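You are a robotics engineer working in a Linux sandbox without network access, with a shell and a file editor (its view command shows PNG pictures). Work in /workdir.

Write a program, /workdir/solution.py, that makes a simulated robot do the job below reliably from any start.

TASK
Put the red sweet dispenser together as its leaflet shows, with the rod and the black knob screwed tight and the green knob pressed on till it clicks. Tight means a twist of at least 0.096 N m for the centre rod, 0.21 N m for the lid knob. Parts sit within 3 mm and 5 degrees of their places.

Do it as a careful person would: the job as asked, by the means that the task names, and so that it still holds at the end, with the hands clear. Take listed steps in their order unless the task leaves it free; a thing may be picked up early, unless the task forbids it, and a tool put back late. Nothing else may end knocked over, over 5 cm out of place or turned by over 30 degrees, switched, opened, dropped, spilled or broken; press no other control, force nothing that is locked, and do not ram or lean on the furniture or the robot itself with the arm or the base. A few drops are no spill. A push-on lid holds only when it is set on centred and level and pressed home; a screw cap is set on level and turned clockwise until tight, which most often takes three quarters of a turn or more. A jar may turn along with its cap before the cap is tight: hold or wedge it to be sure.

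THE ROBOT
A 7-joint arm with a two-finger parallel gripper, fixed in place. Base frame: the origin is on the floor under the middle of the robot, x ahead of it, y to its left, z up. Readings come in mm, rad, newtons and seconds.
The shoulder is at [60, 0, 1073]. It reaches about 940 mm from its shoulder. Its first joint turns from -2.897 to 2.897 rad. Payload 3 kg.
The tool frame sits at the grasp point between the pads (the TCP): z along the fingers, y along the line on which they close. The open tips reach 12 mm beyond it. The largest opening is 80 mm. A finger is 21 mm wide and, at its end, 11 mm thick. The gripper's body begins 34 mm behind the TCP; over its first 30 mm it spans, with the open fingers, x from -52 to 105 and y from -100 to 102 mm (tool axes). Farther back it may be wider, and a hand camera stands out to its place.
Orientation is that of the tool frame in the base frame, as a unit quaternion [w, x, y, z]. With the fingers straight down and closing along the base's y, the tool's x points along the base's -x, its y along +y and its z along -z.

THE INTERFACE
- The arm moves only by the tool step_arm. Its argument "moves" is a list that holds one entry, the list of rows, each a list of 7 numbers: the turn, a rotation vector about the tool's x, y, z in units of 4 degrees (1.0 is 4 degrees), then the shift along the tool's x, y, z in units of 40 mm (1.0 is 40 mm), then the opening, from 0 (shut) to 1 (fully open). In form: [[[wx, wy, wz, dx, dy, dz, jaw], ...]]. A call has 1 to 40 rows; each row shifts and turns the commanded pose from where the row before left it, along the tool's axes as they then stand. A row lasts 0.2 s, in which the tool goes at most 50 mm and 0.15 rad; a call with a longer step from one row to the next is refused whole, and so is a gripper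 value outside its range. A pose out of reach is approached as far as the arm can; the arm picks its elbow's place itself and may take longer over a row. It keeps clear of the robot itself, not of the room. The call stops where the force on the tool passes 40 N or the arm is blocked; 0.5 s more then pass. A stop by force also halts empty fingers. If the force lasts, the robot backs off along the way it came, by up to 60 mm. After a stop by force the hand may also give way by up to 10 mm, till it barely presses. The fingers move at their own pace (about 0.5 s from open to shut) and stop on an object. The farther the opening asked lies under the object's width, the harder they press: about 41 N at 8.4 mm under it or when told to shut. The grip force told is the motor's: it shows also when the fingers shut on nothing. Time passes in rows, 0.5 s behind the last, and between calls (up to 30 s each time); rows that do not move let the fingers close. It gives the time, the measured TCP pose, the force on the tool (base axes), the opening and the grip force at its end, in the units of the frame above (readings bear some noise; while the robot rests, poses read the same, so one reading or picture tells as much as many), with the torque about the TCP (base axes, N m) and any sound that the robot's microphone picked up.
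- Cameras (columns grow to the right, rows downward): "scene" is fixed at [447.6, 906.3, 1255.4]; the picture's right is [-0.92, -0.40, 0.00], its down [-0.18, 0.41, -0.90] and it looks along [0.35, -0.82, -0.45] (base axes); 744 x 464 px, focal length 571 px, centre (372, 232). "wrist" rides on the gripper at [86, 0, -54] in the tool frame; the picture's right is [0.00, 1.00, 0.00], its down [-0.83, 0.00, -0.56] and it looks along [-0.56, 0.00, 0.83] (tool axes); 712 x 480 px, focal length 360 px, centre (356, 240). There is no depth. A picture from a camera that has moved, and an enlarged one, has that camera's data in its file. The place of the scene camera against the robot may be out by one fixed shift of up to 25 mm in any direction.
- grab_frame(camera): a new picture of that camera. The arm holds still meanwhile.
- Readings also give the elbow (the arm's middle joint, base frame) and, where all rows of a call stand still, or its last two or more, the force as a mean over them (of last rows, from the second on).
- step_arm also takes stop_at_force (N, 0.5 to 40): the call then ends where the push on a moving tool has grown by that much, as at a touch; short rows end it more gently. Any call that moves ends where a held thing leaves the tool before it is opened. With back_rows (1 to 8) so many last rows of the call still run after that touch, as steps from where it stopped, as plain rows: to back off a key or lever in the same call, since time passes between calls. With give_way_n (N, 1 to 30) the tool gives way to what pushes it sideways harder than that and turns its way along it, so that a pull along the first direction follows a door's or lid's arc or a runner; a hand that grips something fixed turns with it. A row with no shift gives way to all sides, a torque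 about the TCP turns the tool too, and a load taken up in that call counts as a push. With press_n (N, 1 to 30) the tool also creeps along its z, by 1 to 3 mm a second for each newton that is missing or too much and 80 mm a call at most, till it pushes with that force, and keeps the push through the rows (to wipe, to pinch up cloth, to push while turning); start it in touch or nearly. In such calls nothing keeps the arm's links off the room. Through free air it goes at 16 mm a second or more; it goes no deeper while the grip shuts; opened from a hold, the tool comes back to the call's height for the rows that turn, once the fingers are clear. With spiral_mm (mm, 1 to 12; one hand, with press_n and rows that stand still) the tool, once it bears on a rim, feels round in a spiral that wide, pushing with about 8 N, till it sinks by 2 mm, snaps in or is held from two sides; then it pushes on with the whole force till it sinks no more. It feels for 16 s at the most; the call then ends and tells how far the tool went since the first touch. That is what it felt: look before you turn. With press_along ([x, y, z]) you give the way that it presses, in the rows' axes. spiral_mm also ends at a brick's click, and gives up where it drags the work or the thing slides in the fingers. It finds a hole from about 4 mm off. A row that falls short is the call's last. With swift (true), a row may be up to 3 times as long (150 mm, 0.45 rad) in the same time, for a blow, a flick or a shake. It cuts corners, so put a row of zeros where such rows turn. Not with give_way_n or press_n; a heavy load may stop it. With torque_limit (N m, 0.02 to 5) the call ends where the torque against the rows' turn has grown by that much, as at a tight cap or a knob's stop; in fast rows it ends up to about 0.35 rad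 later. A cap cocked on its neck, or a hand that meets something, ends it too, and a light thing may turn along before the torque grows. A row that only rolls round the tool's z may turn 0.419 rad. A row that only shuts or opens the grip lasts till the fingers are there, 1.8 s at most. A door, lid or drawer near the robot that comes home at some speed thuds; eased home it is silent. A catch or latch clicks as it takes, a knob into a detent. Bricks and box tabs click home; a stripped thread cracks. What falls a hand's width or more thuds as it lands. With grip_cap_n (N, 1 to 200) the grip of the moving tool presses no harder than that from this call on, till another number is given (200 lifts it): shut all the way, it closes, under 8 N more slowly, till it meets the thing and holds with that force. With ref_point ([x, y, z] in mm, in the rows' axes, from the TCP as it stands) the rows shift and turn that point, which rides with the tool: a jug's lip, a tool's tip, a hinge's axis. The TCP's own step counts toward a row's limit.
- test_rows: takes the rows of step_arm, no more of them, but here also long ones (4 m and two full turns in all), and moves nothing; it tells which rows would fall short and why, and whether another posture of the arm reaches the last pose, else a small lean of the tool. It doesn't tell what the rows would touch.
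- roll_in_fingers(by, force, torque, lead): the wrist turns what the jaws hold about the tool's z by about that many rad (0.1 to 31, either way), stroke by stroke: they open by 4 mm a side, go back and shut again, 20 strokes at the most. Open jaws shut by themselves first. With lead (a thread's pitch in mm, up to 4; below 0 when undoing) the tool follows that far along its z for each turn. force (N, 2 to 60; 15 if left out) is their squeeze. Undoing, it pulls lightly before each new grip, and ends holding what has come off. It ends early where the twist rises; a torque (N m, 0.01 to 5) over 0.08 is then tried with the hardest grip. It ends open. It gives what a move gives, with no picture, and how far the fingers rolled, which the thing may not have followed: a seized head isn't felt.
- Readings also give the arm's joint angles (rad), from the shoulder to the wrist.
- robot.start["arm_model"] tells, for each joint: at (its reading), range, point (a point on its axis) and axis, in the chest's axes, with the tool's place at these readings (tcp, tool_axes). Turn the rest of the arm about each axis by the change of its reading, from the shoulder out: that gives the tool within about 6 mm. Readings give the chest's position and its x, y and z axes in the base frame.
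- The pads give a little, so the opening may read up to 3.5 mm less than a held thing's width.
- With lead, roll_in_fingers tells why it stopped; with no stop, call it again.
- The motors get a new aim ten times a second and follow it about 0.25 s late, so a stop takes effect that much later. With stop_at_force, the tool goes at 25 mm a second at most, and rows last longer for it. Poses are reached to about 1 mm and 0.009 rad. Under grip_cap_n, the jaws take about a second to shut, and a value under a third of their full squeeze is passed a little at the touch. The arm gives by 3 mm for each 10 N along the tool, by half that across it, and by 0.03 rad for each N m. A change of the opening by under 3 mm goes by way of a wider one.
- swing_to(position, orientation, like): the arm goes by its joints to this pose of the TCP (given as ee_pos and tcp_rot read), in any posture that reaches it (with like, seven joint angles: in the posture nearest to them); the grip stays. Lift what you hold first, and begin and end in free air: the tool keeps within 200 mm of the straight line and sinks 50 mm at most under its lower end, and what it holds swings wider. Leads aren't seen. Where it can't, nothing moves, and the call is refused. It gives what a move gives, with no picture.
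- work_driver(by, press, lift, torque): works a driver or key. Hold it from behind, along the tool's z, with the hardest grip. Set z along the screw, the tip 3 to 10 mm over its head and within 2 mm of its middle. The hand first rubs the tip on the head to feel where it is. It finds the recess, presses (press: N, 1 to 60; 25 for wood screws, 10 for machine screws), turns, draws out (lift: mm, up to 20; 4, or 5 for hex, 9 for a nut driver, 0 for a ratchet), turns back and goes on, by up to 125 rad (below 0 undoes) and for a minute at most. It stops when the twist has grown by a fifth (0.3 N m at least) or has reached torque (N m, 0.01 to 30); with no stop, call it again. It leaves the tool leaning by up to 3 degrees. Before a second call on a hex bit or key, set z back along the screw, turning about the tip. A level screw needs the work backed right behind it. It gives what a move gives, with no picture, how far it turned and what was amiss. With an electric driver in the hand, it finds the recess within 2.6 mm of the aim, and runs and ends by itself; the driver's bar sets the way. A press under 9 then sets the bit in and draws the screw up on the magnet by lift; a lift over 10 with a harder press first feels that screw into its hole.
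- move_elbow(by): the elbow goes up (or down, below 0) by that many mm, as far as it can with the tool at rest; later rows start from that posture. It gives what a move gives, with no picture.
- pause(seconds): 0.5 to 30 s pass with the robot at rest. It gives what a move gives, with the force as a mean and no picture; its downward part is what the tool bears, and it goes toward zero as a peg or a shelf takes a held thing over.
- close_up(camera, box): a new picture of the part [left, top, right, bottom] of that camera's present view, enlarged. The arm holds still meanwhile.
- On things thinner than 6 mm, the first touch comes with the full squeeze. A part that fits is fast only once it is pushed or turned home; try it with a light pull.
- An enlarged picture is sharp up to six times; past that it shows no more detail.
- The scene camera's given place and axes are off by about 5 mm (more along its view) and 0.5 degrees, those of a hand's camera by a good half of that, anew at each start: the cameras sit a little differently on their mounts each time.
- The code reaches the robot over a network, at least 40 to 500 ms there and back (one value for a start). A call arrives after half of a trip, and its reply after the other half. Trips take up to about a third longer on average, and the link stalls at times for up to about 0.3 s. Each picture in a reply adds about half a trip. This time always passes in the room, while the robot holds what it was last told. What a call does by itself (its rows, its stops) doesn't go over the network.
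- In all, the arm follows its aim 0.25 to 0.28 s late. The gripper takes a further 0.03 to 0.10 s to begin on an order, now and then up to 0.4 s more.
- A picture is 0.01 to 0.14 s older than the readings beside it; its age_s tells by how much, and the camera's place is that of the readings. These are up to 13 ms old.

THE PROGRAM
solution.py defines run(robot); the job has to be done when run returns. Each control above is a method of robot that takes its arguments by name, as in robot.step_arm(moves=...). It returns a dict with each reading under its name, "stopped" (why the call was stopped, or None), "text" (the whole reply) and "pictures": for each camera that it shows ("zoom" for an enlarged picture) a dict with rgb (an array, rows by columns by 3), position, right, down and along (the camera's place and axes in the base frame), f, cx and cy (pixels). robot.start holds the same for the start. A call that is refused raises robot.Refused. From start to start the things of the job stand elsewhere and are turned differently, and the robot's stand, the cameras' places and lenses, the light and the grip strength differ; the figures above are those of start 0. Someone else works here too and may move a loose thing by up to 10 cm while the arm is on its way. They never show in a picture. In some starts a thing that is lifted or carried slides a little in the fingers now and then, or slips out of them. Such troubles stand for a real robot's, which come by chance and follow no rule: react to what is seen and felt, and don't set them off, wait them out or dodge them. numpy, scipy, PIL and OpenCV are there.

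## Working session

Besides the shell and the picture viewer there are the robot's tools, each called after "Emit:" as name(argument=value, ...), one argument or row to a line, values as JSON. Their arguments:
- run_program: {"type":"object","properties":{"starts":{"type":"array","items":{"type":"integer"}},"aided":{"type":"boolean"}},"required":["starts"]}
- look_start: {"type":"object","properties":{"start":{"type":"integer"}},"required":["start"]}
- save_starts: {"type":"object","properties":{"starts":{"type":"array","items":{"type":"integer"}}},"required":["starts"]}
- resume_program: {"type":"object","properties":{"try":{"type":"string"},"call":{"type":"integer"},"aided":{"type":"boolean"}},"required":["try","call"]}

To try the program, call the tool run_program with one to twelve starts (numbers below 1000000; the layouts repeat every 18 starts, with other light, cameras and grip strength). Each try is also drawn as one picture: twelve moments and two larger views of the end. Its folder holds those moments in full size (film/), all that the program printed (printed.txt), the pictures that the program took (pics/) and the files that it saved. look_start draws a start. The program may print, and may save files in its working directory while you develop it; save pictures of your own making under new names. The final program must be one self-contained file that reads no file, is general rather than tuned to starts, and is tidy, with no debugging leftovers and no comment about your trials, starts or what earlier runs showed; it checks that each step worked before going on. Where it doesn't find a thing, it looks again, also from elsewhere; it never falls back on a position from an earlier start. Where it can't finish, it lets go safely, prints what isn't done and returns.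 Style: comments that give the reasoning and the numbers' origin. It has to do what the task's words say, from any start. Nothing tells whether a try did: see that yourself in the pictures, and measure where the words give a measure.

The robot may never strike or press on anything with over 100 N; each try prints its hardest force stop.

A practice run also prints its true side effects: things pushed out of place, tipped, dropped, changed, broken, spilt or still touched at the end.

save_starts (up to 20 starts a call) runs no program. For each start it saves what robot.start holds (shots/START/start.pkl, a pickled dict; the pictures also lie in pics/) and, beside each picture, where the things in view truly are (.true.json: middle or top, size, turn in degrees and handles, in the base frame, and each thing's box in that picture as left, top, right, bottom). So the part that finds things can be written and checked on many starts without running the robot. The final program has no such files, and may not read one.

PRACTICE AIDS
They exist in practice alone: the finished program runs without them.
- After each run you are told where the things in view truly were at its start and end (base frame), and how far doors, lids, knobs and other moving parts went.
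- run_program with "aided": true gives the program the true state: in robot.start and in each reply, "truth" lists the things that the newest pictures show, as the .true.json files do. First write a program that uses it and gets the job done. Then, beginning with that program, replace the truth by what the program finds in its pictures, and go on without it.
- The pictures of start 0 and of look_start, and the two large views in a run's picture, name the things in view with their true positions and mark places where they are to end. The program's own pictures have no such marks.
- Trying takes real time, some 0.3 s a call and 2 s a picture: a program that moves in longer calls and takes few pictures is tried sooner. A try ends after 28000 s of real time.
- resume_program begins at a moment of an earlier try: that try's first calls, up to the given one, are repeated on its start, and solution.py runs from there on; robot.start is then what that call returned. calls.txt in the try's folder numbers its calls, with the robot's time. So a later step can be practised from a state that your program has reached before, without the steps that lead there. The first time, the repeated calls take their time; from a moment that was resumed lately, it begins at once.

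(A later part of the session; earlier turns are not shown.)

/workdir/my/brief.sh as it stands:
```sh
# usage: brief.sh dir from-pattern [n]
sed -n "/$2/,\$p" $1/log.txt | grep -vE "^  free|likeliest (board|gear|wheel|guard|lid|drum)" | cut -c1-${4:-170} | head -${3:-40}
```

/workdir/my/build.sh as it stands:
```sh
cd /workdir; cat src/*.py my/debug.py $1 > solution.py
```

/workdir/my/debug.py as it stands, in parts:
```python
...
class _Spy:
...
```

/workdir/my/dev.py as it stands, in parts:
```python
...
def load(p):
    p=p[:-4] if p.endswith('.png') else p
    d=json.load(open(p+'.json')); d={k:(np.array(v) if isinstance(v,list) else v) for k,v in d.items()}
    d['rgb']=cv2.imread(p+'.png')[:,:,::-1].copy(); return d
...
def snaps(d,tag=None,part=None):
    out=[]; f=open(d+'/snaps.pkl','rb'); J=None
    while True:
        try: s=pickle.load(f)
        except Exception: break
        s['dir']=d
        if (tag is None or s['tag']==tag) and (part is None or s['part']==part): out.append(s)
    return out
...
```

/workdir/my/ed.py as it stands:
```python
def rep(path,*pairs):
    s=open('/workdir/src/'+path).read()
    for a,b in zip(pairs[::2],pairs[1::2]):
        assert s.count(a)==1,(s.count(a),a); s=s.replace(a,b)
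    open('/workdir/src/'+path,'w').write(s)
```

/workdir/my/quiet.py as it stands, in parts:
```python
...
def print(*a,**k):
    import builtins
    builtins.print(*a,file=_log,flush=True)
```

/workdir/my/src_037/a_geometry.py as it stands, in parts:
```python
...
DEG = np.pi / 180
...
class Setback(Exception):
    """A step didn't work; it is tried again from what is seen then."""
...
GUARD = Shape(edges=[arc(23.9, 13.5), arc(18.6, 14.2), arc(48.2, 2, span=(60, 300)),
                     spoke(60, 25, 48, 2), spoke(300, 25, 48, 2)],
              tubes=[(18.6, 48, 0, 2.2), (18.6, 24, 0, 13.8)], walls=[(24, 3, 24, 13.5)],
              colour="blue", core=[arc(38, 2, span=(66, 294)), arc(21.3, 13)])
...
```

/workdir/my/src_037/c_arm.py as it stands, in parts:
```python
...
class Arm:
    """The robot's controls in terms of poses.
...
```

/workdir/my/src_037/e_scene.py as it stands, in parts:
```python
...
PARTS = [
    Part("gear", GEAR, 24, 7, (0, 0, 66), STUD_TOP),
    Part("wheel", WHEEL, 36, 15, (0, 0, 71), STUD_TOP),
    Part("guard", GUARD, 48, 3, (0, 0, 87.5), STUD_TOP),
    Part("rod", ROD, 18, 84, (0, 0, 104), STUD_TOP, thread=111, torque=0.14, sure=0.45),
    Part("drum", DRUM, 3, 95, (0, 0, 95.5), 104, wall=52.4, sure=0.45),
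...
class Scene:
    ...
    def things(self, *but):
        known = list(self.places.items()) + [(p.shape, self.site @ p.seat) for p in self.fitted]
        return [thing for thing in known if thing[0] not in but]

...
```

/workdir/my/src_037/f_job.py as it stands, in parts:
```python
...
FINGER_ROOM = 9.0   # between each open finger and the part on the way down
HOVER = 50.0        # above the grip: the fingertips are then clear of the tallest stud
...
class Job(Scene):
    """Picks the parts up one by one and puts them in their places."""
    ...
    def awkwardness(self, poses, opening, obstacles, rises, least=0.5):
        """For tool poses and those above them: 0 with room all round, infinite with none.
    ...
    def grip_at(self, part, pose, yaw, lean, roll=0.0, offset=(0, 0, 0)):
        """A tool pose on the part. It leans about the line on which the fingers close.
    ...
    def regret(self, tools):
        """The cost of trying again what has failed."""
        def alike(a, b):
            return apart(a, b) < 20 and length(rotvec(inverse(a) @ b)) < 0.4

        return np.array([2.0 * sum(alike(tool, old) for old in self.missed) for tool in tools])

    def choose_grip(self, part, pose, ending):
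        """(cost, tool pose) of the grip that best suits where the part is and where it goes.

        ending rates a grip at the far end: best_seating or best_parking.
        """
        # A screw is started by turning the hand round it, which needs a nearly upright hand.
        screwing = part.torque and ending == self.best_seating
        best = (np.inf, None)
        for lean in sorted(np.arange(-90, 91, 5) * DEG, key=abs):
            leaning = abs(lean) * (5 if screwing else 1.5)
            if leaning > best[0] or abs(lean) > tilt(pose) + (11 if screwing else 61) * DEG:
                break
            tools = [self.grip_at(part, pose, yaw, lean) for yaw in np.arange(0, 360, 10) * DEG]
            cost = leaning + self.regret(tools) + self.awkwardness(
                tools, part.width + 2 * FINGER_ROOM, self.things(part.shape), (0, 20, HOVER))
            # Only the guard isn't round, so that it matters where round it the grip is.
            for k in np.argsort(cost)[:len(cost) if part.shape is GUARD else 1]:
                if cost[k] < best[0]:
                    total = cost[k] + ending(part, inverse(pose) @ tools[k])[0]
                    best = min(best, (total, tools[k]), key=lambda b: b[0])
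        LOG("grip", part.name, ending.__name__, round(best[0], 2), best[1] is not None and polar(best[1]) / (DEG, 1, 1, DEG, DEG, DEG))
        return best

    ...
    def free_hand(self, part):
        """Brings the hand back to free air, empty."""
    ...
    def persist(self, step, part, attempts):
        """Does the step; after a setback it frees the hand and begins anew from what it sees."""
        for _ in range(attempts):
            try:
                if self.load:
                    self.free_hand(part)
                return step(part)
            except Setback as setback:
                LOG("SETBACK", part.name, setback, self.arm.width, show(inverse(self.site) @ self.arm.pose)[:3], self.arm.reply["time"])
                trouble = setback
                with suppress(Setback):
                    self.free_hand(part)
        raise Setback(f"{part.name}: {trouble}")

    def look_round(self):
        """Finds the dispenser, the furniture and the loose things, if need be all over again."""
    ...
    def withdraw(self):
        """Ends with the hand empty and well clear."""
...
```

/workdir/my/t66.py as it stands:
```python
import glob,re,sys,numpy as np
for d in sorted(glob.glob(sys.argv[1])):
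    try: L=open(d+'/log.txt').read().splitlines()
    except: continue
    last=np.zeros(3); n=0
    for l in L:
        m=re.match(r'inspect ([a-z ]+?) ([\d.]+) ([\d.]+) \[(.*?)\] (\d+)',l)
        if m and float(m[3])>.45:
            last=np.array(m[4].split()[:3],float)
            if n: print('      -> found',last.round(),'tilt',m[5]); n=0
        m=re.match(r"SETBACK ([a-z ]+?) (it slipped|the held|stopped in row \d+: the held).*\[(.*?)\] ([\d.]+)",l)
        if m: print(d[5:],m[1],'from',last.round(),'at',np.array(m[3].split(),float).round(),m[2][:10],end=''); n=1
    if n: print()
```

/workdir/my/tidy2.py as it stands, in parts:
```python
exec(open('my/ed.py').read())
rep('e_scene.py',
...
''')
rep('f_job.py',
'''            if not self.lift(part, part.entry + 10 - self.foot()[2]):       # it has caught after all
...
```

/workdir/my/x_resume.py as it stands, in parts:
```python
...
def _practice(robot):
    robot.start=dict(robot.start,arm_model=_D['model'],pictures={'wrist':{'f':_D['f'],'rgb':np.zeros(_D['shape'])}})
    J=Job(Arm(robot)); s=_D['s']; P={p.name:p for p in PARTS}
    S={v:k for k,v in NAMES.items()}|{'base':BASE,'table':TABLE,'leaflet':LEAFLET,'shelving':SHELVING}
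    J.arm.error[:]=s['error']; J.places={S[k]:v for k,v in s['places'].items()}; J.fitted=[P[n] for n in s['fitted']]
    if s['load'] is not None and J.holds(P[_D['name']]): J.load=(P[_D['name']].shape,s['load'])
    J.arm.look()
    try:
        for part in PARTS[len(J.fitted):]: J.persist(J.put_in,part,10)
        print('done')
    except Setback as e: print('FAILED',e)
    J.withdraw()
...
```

```bash
cd /workdir; python3 my/t66.py 'runs/0[12]*'; python3 my/t66.py 'runs/031*'; sed -n '/inspect guard/,/seated guard/p' runs/017_start8/log.txt | grep -v "^  free" | cut -c1-160 | head -12; cat > my/t71.py <<'EOF'
exec(open('my/dev.py').read())
import json
for n in ['126_zoom','130_zoom','136_wrist']:
    d=json.load(open('runs/037_start117/pics/'+n+'.json')); print(n,d['position'],d['along'])
EOF
python3 my/t71.py
```

```text
017_start9 wheel from [0. 0. 0.] at [-119.  295.  177.] the held
019_start11 rod from [0. 0. 0.] at [-101. -144.  247.] the held
019_start15 wheel from [0. 0. 0.] at [  0.  -1. 179.] the held
019_start8 cup from [0. 0. 0.] at [-115.   -1.  221.] the held
019_start9 lid from [0. 0. 0.] at [ 73. 178. 180.] the held
024_start25 cup from [-139. -374.    0.] at [-111.    1.   61.] stopped in      -> found [-134.  -82.   26.] tilt 88
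024_start25 cup from [-110. -161.    0.] at [-111. -161.   70.] it slipped      -> found [-110. -148.    0.] tilt 0
024_start33 cup from [-163. -196.    0.] at [-162. -196.   61.] it slipped      -> found [-163. -196.    0.] tilt 0
025_start40 cup from [ -54. -414.   34.] at [ -53. -413.   64.] it slipped      -> found [ -61. -417.   34.] tilt 180
025_start40 rod from [ 100. -277.   12.] at [  99. -275.  149.] it slipped      -> found [ 129. -263.    9.] tilt 90
025_start41 black knob from [  -3. -254.    0.] at [  63. -141.  131.] the held      -> found [ -53. -207.   15.] tilt 90
025_start49 rod from [ 146. -376.    9.] at [  82. -344.   46.] it slipped      -> found [ 146. -374.    9.] tilt 90
025_start49 rod from [ 205. -312.    9.] at [  62. -284.  146.] the held      -> found [ 170. -292.    9.] tilt 90
025_start53 rod from [-103. -158.    9.] at [-102. -160.   32.] it slipped      -> found [ -47. -144.    9.] tilt 90
029_start57 cup from [-122. -309.    0.] at [-201. -268.   73.] the held      -> found [-157.  183.   34.] tilt 180
029_start62 cup from [-126. -288.    0.] at [-126. -288.   72.] it slipped      -> found [-117. -295.    0.] tilt 0
031_start74 cup from [ -45. -350.    0.] at [-170.  -16.   71.] the held      -> found [-159.  -71.    0.] tilt 0
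031_start74 cup from [-159.  -71.    0.] at [-118.   -2.   62.] stopped in      -> found [-126.  -21.   12.] tilt 0
031_start76 lid from [ 85. 140.   0.] at [ 85. 141.  64.] it slipped      -> found [ 85. 141.   0.] tilt 0
031_start78 rod from [  80. -360.   12.] at [ -40. -118.  189.] the held      -> found [ -28. -154.    9.] tilt 90
031_start81 wheel from [-120.  294.    0.] at [-119.  293.  186.] the held      -> found [-121.  292.    0.] tilt 0
031_start82 lid from [ 75. 148.   0.] at [ 75. 147.  64.] it slipped      -> found [ 75. 149.   0.] tilt 0
031_start82 lid from [ 75. 149.   0.] at [ 74. 148.  64.] it slipped      -> found [ 75. 146.   0.] tilt 0
inspect guard 0.93 0.94 [-102.1   148.95    0.     -0.     -0.   -144.69]
grip best_seating 0.29 [ 74.33 502.61 756.2  -33.68  -0.     0.  ]
last look 0.96 [-0.35  0.29 -0.08] true[-0.1 -1.1 -0.7]
gripped 46.3 28.0 [ 0.22  0.02 -0.01] [ 0.61 -0.35  0.04  0.07  0.15 -0.04]
  in hand 0.76 0.71 0.71 [ 0.2 -0.2 -0.3  0.   0.2  0. ] true[ 0.2 -0.4 -0.2] 
    [103 step_arm] stopped in row 8: the held thing left the tool; the commanded pose is now the measured one []
SETBACK guard it didn't come up freely 0.0 [-102.55  149.16   55.86] 176.8
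inspect guard 0.6 0.95 [-105.26  147.3     0.     -0.     -0.   -145.17]
grip best_seating 0.29 [ 74.34 499.06 756.2  -54.18  -0.     0.  ]
last look 0.97 [ 0.07 -0.28 -0.07] true[ 0.5 -0.3 -0.7]
gripped 46.4 27.7 [-0.06  0.09  0.12] [-0.59  0.31  0.35  0.    0.    0.05]
  in hand 0.95 0.94 0.94 [ 0.  -0.2 -0.1  0.1  0.1  0.3] true[ 1.  -0.1 -0.1] 
126_zoom [379.2, 234.4, 861.0] [0.551, 0.078, -0.8308]
130_zoom [378.7, 235.3, 809.4] [0.5568, 0.0741, -0.8273]
136_wrist [392.0, 251.4, 992.5] [0.374, -0.0253, -0.9271]
```

```bash
cd /workdir; cp solution.py my/final_037.py; cat > solution.py <<'EOF'
def run(robot):
    print(robot.start["text"])
    robot.grab_frame(camera="wrist")
    robot.close_up(camera="scene", box=[100, 200, 400, 390])
EOF
```

```text
(no output)
```

Emit:
resume_program(
  try="037_start117",
  call=108,
  aided=true,
)

```text
start 117: the program ran to its end; ended at 217 s after 2 calls; force stops 0; side effects: di guard is still touched; picture: runs/038_start117/film.png
truly, at the start (base frame, mm): drive gear middle [535.0, -133.0, 750.0], turned 11.0 degrees; portion wheel middle [463.0, 399.0, 753.0], turned -38.0 degrees; guard plate middle [452.0, 246.0, 747.0], turned -82.0 degrees; dispenser drum middle [762.0, 428.0, 795.0], turned 81.0 degrees; dispenser lid middle [656.0, 283.0, 752.0], turned -93.0 degrees; catch cup middle [433.0, -96.0, 757.0], turned -123.0 degrees; centre rod middle [633.0, -213.0, 816.0], turned -90.0 degrees; lid knob middle [552.0, -231.0, 750.0], turned 24.0 degrees; turning knob middle [706.0, -166.0, 752.0], turned 64.0 degrees; dispenser base middle [544.0, 81.0, 795.0], turned -90.0 degrees; peg board middle [633.0, -155.0, 754.0], turned -90.0 degrees; dispenser leaflet middle [851.0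, 94.0, 873.0], turned -89.0 degrees
truly, at the end (base frame, mm): portion wheel middle [583.0, 104.0, 824.0], turned -65.0 degrees; guard plate middle [453.0, 244.0, 788.0], turned -83.0 degrees; dispenser drum middle [762.0, 428.0, 795.0], turned 81.0 degrees; dispenser lid middle [656.0, 283.0, 752.0], turned -93.0 degrees; catch cup middle [433.0, -96.0, 757.0], turned -123.0 degrees; centre rod middle [633.0, -213.0, 816.0], turned -90.0 degrees; lid knob middle [552.0, -231.0, 750.0], turned 24.0 degrees; turning knob middle [706.0, -166.0, 752.0], turned 64.0 degrees; dispenser base middle [544.0, 81.0, 795.0], turned -90.0 degrees; dispenser leaflet middle [851.0, 94.0, 873.0], turned -89.0 degrees; peg board middle [633.0, -155.0, 754.0], turned -90.0 degrees
time: 216.9
ee_pos: [465.0, 245.9, 795.3]
tcp_rot: [0.0, -0.068, 0.998, 0.0]
force: [-0.1, -0.8, 0.5]
moment: [-0.03, 0.02, 0.0]
grip_width: 47.0
grip_force: 31.1
joint angles: [0.543, 0.354, 0.002, 2.468, -0.003, 0.319, 0.412]
elbow: [216.0, 97.2, 1342.3]
joints allow a turn about the tool's z of: [2.443, -4.887]
chest position: [0.2, -0.3, 1072.9]
chest axes: [[1.0, 0.0, 0.0], [0.0, 1.0, 0.0], [0.0, 0.0, 1.0]]
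```

Emit:
resume_program(
  try="037_start117",
  call=110,
  aided=true,
)

```text
start 117: the program ran to its end; ended at 221 s after 2 calls; force stops 0; side effects: none; picture: runs/039_start117/film.png
truly, at the start (base frame, mm): drive gear middle [535.0, -133.0, 750.0], turned 11.0 degrees; portion wheel middle [463.0, 399.0, 753.0], turned -38.0 degrees; guard plate middle [452.0, 246.0, 747.0], turned -82.0 degrees; dispenser drum middle [762.0, 428.0, 795.0], turned 81.0 degrees; dispenser lid middle [656.0, 283.0, 752.0], turned -93.0 degrees; catch cup middle [433.0, -96.0, 757.0], turned -123.0 degrees; centre rod middle [633.0, -213.0, 816.0], turned -90.0 degrees; lid knob middle [552.0, -231.0, 750.0], turned 24.0 degrees; turning knob middle [706.0, -166.0, 752.0], turned 64.0 degrees; dispenser base middle [544.0, 81.0, 795.0], turned -90.0 degrees; peg board middle [633.0, -155.0, 754.0], turned -90.0 degrees; dispenser leaflet middle [851.0, 94.0, 873.0], turned -89.0 degrees
truly, at the end (base frame, mm): drive gear middle [583.0, 105.0, 816.0], turned 43.0 degrees; portion wheel middle [583.0, 104.0, 824.0], turned -65.0 degrees; guard plate middle [413.0, 254.0, 747.0], turned -144.0 degrees; dispenser drum middle [762.0, 428.0, 795.0], turned 81.0 degrees; dispenser lid middle [656.0, 283.0, 752.0], turned -93.0 degrees; catch cup middle [433.0, -96.0, 757.0], turned -123.0 degrees; centre rod middle [633.0, -213.0, 816.0], turned -90.0 degrees; lid knob middle [552.0, -231.0, 750.0], turned 24.0 degrees; turning knob middle [706.0, -166.0, 752.0], turned 64.0 degrees; dispenser base middle [544.0, 81.0, 795.0], turned -90.0 degrees; dispenser leaflet middle [851.0, 94.0, 873.0], turned -89.0 degrees
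time: 221.0
ee_pos: [464.6, 247.0, 921.8]
tcp_rot: [-0.104, 0.034, 0.994, 0.003]
force: [0.0, -0.8, 0.6]
moment: [-0.03, 0.03, 0.0]
grip_width: 0.1
grip_force: 24.3
joint angles: [0.513, 0.094, 0.003, 2.344, 0.148, 0.883, 0.478]
elbow: [153.0, 55.2, 1381.3]
chest position: [0.3, -0.3, 1072.9]
chest axes: [[1.0, 0.0, -0.0001], [0.0, 1.0, 0.0], [0.0001, 0.0, 1.0]]
```

```bash
cd /workdir; ls runs/039_start117/pics | tail -8; cat runs/039_start117/calls.txt | tail -6; python3 - <<'EOF'
import cv2,glob,numpy as np
F=sorted(glob.glob('/workdir/runs/039_start117/pics/*.png'))[-2:]
cv2.imwrite('/workdir/my/t1.png',np.hstack([cv2.resize(cv2.imread(f),(600,400)) for f in F]))
EOF
```

```text
136_wrist.json
136_wrist.png
137_zoom.json
137_zoom.png
107 215.1 s close_up
108 216.9 s step_arm
109 219.4 s swing_to
110 221.0 s swing_to
111 221.1 s grab_frame
112 221.3 s close_up
```

View /workdir/my/t1.png

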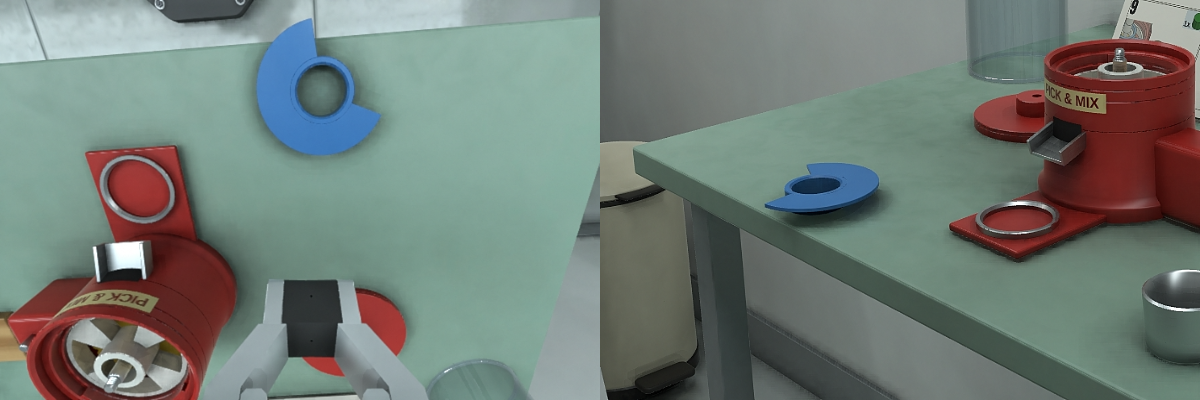

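```bash
cd /workdir; cat > my/e1.py <<'EOF'
exec(open('my/ed.py').read())
rep('f_job.py',
'''            tools = [self.grip_at(part, pose, yaw, lean) for yaw in np.arange(0, 360, 10) * DEG]
            cost = leaning + self.regret(tools) + self.awkwardness(
                tools, part.width + 2 * FINGER_ROOM, self.things(part.shape), (0, 20, HOVER))
''','''            tools = [self.grip_at(part, pose, yaw, lean) for yaw in yaws]
            cost = leaning + lopsided + self.regret(tools) + self.awkwardness(
                tools, part.width + 2 * FINGER_ROOM, self.things(part.shape), (0, 20, HOVER))
''',
'''        best = (np.inf, None)
        for lean in sorted''','''        # The guard is heavier on one side. Off the closing line, that weight would spin it round.
        yaws = np.arange(0, 360, 10) * DEG
        lopsided = 2 * abs(np.cos(yaws)) * (part.shape is GUARD)
        best = (np.inf, None)
        for lean in sorted''')
EOF
python3 my/e1.py; cat > my/x_three.py <<'EOF'


def _practice(robot):
    J = Job(Arm(robot)); J.look_round()
    try:
        for part in PARTS[:3]: J.persist(J.put_in, part, 3)
    except Setback as e: print("FAILED", e)
    J.withdraw()
def run(robot):
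    _practice(_Spy(robot))
EOF
sh my/build.sh my/x_three.py; python3 -c "import solution"; rm -f log.txt snaps.pkl
```

```text
(no output)
```

Emit:
run_program(
  starts=[117,8],
  aided=true,
)

```text
start 117: the program ran to its end; ended at 256 s after 129 calls; force stops 0; side effects: none; picture: runs/040_start117/film.png
truly, at the start (base frame, mm): drive gear middle [535.0, -133.0, 750.0], turned 11.0 degrees; portion wheel middle [463.0, 399.0, 753.0], turned -38.0 degrees; guard plate middle [452.0, 246.0, 747.0], turned -82.0 degrees; dispenser drum middle [762.0, 428.0, 795.0], turned 81.0 degrees; dispenser lid middle [656.0, 283.0, 752.0], turned -93.0 degrees; catch cup middle [433.0, -96.0, 757.0], turned -123.0 degrees; centre rod middle [633.0, -213.0, 816.0], turned -90.0 degrees; lid knob middle [552.0, -231.0, 750.0], turned 24.0 degrees; turning knob middle [706.0, -166.0, 752.0], turned 64.0 degrees; dispenser base middle [544.0, 81.0, 795.0], turned -90.0 degrees; peg board middle [633.0, -155.0, 754.0], turned -90.0 degrees; dispenser leaflet middle [851.0, 94.0, 873.0], turned -89.0 degrees
truly, at the end (base frame, mm): drive gear middle [583.0, 105.0, 816.0], turned 45.0 degrees; portion wheel middle [583.0, 104.0, 824.0], turned -63.0 degrees; guard plate middle [570.0, 105.0, 835.0], turned -90.0 degrees; dispenser drum middle [762.0, 428.0, 795.0], turned 81.0 degrees; dispenser lid middle [656.0, 283.0, 752.0], turned -93.0 degrees; catch cup middle [433.0, -96.0, 757.0], turned -123.0 degrees; centre rod middle [633.0, -213.0, 816.0], turned -90.0 degrees; lid knob middle [552.0, -231.0, 750.0], turned 24.0 degrees; turning knob middle [706.0, -166.0, 752.0], turned 64.0 degrees; dispenser base middle [544.0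, 81.0, 795.0], turned -90.0 degrees; peg board middle [633.0, -155.0, 754.0], turned -90.0 degrees

start 8: the program ran to its end; ended at 233 s after 122 calls; force stops 0; side effects: none; picture: runs/040_start8/film.png
truly, at the start (base frame, mm): drive gear middle [429.0, 242.0, 750.0], turned 55.0 degrees; portion wheel middle [113.0, 646.0, 753.0], turned 58.0 degrees; guard plate middle [198.0, 495.0, 747.0], turned 170.0 degrees; dispenser drum middle [260.0, 767.0, 795.0], turned -161.0 degrees; dispenser lid middle [306.0, 604.0, 752.0], turned -45.0 degrees; catch cup middle [489.0, 159.0, 757.0], turned -64.0 degrees; centre rod middle [593.0, 253.0, 816.0], turned -45.0 degrees; lid knob middle [619.0, 361.0, 750.0], turned 10.0 degrees; turning knob middle [701.0, 336.0, 752.0], turned 45.0 degrees; dispenser base middle [363.0, 407.0, 795.0], turned -45.0 degrees
truly, at the end (base frame, mm): drive gear middle [373.0, 452.0, 816.0], turned 74.0 degrees; portion wheel middle [373.0, 451.0, 824.0], turned 21.0 degrees; guard plate middle [365.0, 442.0, 835.0], turned -45.0 degrees; dispenser drum middle [260.0, 767.0, 795.0], turned -161.0 degrees; dispenser lid middle [306.0, 604.0, 752.0], turned -45.0 degrees; catch cup middle [489.0, 159.0, 757.0], turned -64.0 degrees; centre rod middle [593.0, 253.0, 816.0], turned -45.0 degrees; lid knob middle [619.0, 361.0, 750.0], turned 10.0 degrees; turning knob middle [701.0, 336.0, 752.0], turned 45.0 degrees; dispenser base middle [363.0, 407.0, 795.0], turned -45.0 degrees; peg board middle [552.0, 294.0, 754.0], turned -45.0 degrees
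```

```bash
cd /workdir; for s in 117 8; do sh my/brief.sh runs/040_start$s "inspect guard" 28; echo; done
```

```text
inspect guard 0.92 0.94 [-118.96  142.17    0.  ] 0 true[ 0.4  1.2 -0.3]
grip guard best_seating 0.57 [ 31.41 472.76 756.71  66.15   5.     0.  ]
last look 0.96 [-0.01  0.11 -0.03] true[ 0.4  1.1 -0.3]
gripped 45.7 30.8 [-0.05 -0.08 -0.03] [ 0.12  0.09  0.01  0.08 -0.04  0.07]
  in hand [0.86 0.92 0.92] [ 0.  0. -0.  0.  0.  0.] true[-0.3  0.2 -1.1] 
  in hand [0.85 0.9  0.9  0.9  0.9  0.9 ] [ 0.  0. -0.  0.  0.  0.] true[-0.8 -0.1 -0.2] 
  site 0.89 0.90 [ 0.28 -0.27 -0.11]
  centred [ -0.62  -0.67 114.6 ]
  centred [  1.08   0.93 113.8 ]
  centred [  0.18   0.23 112.8 ]
  lowered [-0.62  0.03 87.4 ] [-0.1 -0.7  0.6] True
  site 0.90 0.91 [ 0.12 -0.22 -0.14]
seated guard 0.97 [-0.86  0.28  0.39  0.42  0.01 -0.06] true[ 0.2  0.4 -0.2] 251.8

inspect guard 0.93 0.94 [-102.31  148.79    0.  ] 0 true[ 0.2 -0.9 -0.8]
grip guard best_seating 0.5 [ 74.32 502.79 756.29 -83.68   0.    -0.  ]
last look 0.95 [ 0.09 -0.2  -0.02] true[ 0.4 -0.9 -0.8]
gripped 45.9 27.6 [0.15 0.07 0.2 ] [ 0.03  0.66 -0.19 -0.1   0.24 -0.09]
  in hand [0.88 0.93 0.93] [ 0.  0. -0.  0.  0.  0.] true[ 0.1 -0.4 -0.4] 
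  in hand [0.84 0.89 0.89 0.89 0.89 0.89] [ 0.  0. -0.  0.  0.  0.] true[ 0.7  1.1 -0.3] 
  site 0.89 0.91 [ 0.1  -0.02  0.17]
  centred [ -0.6    0.39 114.49]
  centred [  0.52  -0.89 114.49]
  centred [ -0.18  -0.03 112.39]
  lowered [-0.51 -0.09 87.29] [-0.7  0.1  0.7] True
  site 0.90 0.90 [ 0.07 -0.    0.12]
seated guard 0.96 [-0.1  -0.13  0.38  0.15  0.1  -0.17] true[-0.1 -1.1 -0.7] 229.1
```

Emit:
save_starts(
  starts=[117],
)

```text
shots/117: start.pkl, pics/000_scene.true.json, pics/000_wrist.true.json
```

```bash
cd /workdir; export OMP_NUM_THREADS=1 OPENBLAS_NUM_THREADS=1; python3 - <<'EOF'
exec(open('my/dev.py').read())
print([(s['tag'],s['part'],s['call']) for s in snaps('runs/040_start117')][-8:])
EOF
```

```text
[('load', 'wheel', 88), ('load', 'wheel', 90), ('seated', 'wheel', 102), ('inspect', 'guard', 107), ('last look', 'guard', 109), ('load', 'guard', 113), ('load', 'guard', 118), ('seated', 'guard', 127)]
```

```bash
cd /workdir; export OMP_NUM_THREADS=1 OPENBLAS_NUM_THREADS=1; python3 my/mkresume.py runs/040_start117 107 guard; sed -i 's/PARTS\[len(J.fitted):\]/PARTS[len(J.fitted):3]/; s/J.put_in,part,10/J.put_in,part,3/' my/x_resume.py; sh my/build.sh my/x_resume.py; python3 -c "import solution"; rm -f log.txt snaps.pkl
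```

```text
inspect 107 guard False
```

Emit:
resume_program(
  try="037_start117",
  call=95,
  aided=true,
)

```text
start 117: the program ran to its end; ended at 243 s after 32 calls; force stops 0; side effects: none; picture: runs/042_start117/film.png
truly, at the start (base frame, mm): drive gear middle [535.0, -133.0, 750.0], turned 11.0 degrees; portion wheel middle [463.0, 399.0, 753.0], turned -38.0 degrees; guard plate middle [452.0, 246.0, 747.0], turned -82.0 degrees; dispenser drum middle [762.0, 428.0, 795.0], turned 81.0 degrees; dispenser lid middle [656.0, 283.0, 752.0], turned -93.0 degrees; catch cup middle [433.0, -96.0, 757.0], turned -123.0 degrees; centre rod middle [633.0, -213.0, 816.0], turned -90.0 degrees; lid knob middle [552.0, -231.0, 750.0], turned 24.0 degrees; turning knob middle [706.0, -166.0, 752.0], turned 64.0 degrees; dispenser base middle [544.0, 81.0, 795.0], turned -90.0 degrees; peg board middle [633.0, -155.0, 754.0], turned -90.0 degrees; dispenser leaflet middle [851.0, 94.0, 873.0], turned -89.0 degrees
truly, at the end (base frame, mm): drive gear middle [583.0, 105.0, 816.0], turned 43.0 degrees; portion wheel middle [583.0, 105.0, 824.0], turned -65.0 degrees; guard plate middle [570.0, 105.0, 835.0], turned -90.0 degrees; dispenser drum middle [762.0, 428.0, 795.0], turned 81.0 degrees; dispenser lid middle [656.0, 283.0, 752.0], turned -93.0 degrees; catch cup middle [433.0, -96.0, 757.0], turned -123.0 degrees; centre rod middle [633.0, -213.0, 816.0], turned -90.0 degrees; lid knob middle [552.0, -231.0, 750.0], turned 24.0 degrees; turning knob middle [706.0, -166.0, 752.0], turned 64.0 degrees; dispenser base middle [544.0, 81.0, 795.0], turned -90.0 degrees; peg board middle [633.0, -155.0, 754.0], turned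 -90.0 degrees
done
```

```bash
cd /workdir; sh my/brief.sh runs/041_start117 "inspect guard" 28
```

```text
sed: can't read runs/041_start117/log.txt: No such file or directory
```

```bash
cd /workdir; sh my/brief.sh runs/042_start117 "inspect guard" 28
```

```text
inspect guard 0.96 0.96 [-118.95  141.99    0.  ] 0 true[ 0.4  1.4 -0.3]
grip guard best_seating 0.57 [ 31.39 472.68 756.71  66.14   5.     0.  ]
last look 0.96 [0.06 0.29 0.17] true[ 0.4  1.1 -0.3]
gripped 46.2 30.6 [-0.25 -0.04  0.32] [-0.32 -0.86  0.61 -0.25 -0.06  0.06]
  in hand [0.9  0.92 0.92] [-0.  0.  0.  0.  0.  0.] true[-0.5 -0.4 -0.7] 
  in hand [0.5  0.34 0.91 0.91 0.91 0.91] [ 0.6  0.1  3.   0.1 -0.1  0.2] true[-1.4  0.3 -0.3] SLID
  site 0.90 0.90 [ 0.13 -0.53 -0.13]
  in hand [0.9 0.9 0.9 0.9 0.9 0.9] [ 0.  0. -0.  0.  0. -0.] true[-0.6  0.5  0.1] 
  site 0.89 0.90 [ 0.33 -0.15 -0.11]
  centred [  0.12  -0.57 114.36]
  centred [ -0.38   0.23 112.96]
  centred [  0.72   0.13 112.96]
  lowered [-0.03 -0.22 88.76] [-0.8  0.7  3.8] False
  site 0.89 0.89 [-0.02 -0.48 -0.11]
seated guard 0.96 [-0.61 -0.08  0.33  0.31  0.1  -0.05] true[-0.   0.7 -0.2] 238.8
```

```bash
cd /workdir; cat my/t65.py | cut -c1-220; tail -25 my/o65a.txt | cut -c1-160; tail -12 my/o65b.txt | cut -c1-160
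```

```text
exec(open('my/t34.py').read().split("if __name__=='__main__':\n  for i")[0])
res=[]
for i in map(int,sys.argv[1].split(',')):
    J=world(i); rng=np.random.default_rng(i); t0=time.time(); n=0
    for k,p in enumerate(PARTS):
        if p.shape in J.places and p.shape is not ROD:
            home=J.places[p.shape]
            for a in np.arange(12)*30+rng.uniform(0,30):
                pose=shift(*rng.uniform(50,100)*np.array([np.cos(a*DEG),np.sin(a*DEG)]))@home
                hull=carry(pose,p.shape.hull)
                gap=min(o.distance(carry(inverse(pl),hull)).min() for o,pl in J.things(p.shape,TABLE))
                if gap<8 or J.inset(hull).min()<0: continue
                n+=1; J.places[p.shape]=pose
                c,tool=J.choose_grip(p,pose,lambda *a:(0,))
                if tool is None:
                    try: J.cramped_grip(p,pose); r='cramped'
                    except Setback: r='NONE'
                    near=min(J.things(p.shape,TABLE),key=lambda t:t[0].distance(carry(inverse(t[1]),hull)).min())[0]
                    print(i,p.name,r,'site',show(inverse(J.site)@pose)[:2].round(),'rad %.0f'%length((pose[:3,3]-SHOULDER)[:2]),'gap %.0f'%gap,{BASE:'base',LEAFLET:'leaflet',SHELVING:'shelf'}.get(near) or NAMES[near],flu
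                    res.append((i,p.name,pose,r))
            J.places.pop(p.shape,None)
        J.places.pop(p.shape,None); J.fitted.append(p)
    print('layout',i,'n',n,round(time.time()-t0),flush=True)
pickle.dump(res,open('my/moved_%s.pkl'%sys.argv[2],'wb'))
0 drum NONE site [204. 312.] rad 971 gap 83 leaflet
0 drum NONE site [177. 341.] rad 960 gap 105 lid
0 drum NONE site [185. 277.] rad 939 gap 48 leaflet
0 lid cramped site [ 99. 100.] rad 799 gap 15 leaflet
0 black knob NONE site [131. -23.] rad 809 gap 27 leaflet
0 black knob NONE site [100. -39.] rad 777 gap 27 base
layout 0 n 47 121
1 drum NONE site [283. 308.] rad 930 gap 55 shelf
layout 1 n 43 28
2 drum cramped site [209. 311.] rad 921 gap 50 leaflet
2 green knob cramped site [101. -67.] rad 696 gap 38 base
layout 2 n 42 49
layout 3 n 55 13
4 black knob cramped site [-47. -91.] rad 506 gap 13 base
layout 4 n 50 31
layout 5 n 38 7
6 green knob cramped site [111.  79.] rad 754 gap 44 leaflet
6 green knob cramped site [ 98. -49.] rad 705 gap 27 base
6 green knob cramped site [129. -26.] rad 741 gap 24 leaflet
layout 6 n 47 56
7 drum NONE site [197. 296.] rad 949 gap 32 leaflet
7 drum NONE site [176. 338.] rad 951 gap 74 leaflet
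7 green knob cramped site [ 222. -290.] rad 875 gap 63 leaflet
layout 7 n 48 32
layout 8 n 50 8
layout 12 n 43 12
13 drum NONE site [164. 310.] rad 926 gap 67 leaflet
layout 13 n 43 23
14 black knob cramped site [114. 106.] rad 755 gap 44 leaflet
14 black knob cramped site [104. -76.] rad 728 gap 48 base
14 black knob NONE site [148. -53.] rad 771 gap 9 leaflet
14 green knob cramped site [ 210. -263.] rad 860 gap 12 leaflet
14 green knob cramped site [ 192. -332.] rad 861 gap 81 leaflet
layout 14 n 42 87
layout 15 n 44 10
layout 16 n 47 9
layout 17 n 37 7
```

```bash
cd /workdir; cat > my/e2.py <<'EOF'
exec(open('my/ed.py').read())
rep('f_job.py',
'''                trouble = setback
                with suppress(Setback):
                    self.free_hand(part)
        raise Setback(f"{part.name}: {trouble}")
''','''                print(f"Setback with the {part.name}: {setback}.")
                with suppress(Setback):
                    self.free_hand(part)
        raise Setback(f"{attempts} setbacks with the {part.name}")
''')
EOF
python3 my/e2.py; sh my/build.sh; python3 -c "import solution"; rm -f log.txt snaps.pkl
```

```text
(no output)
```

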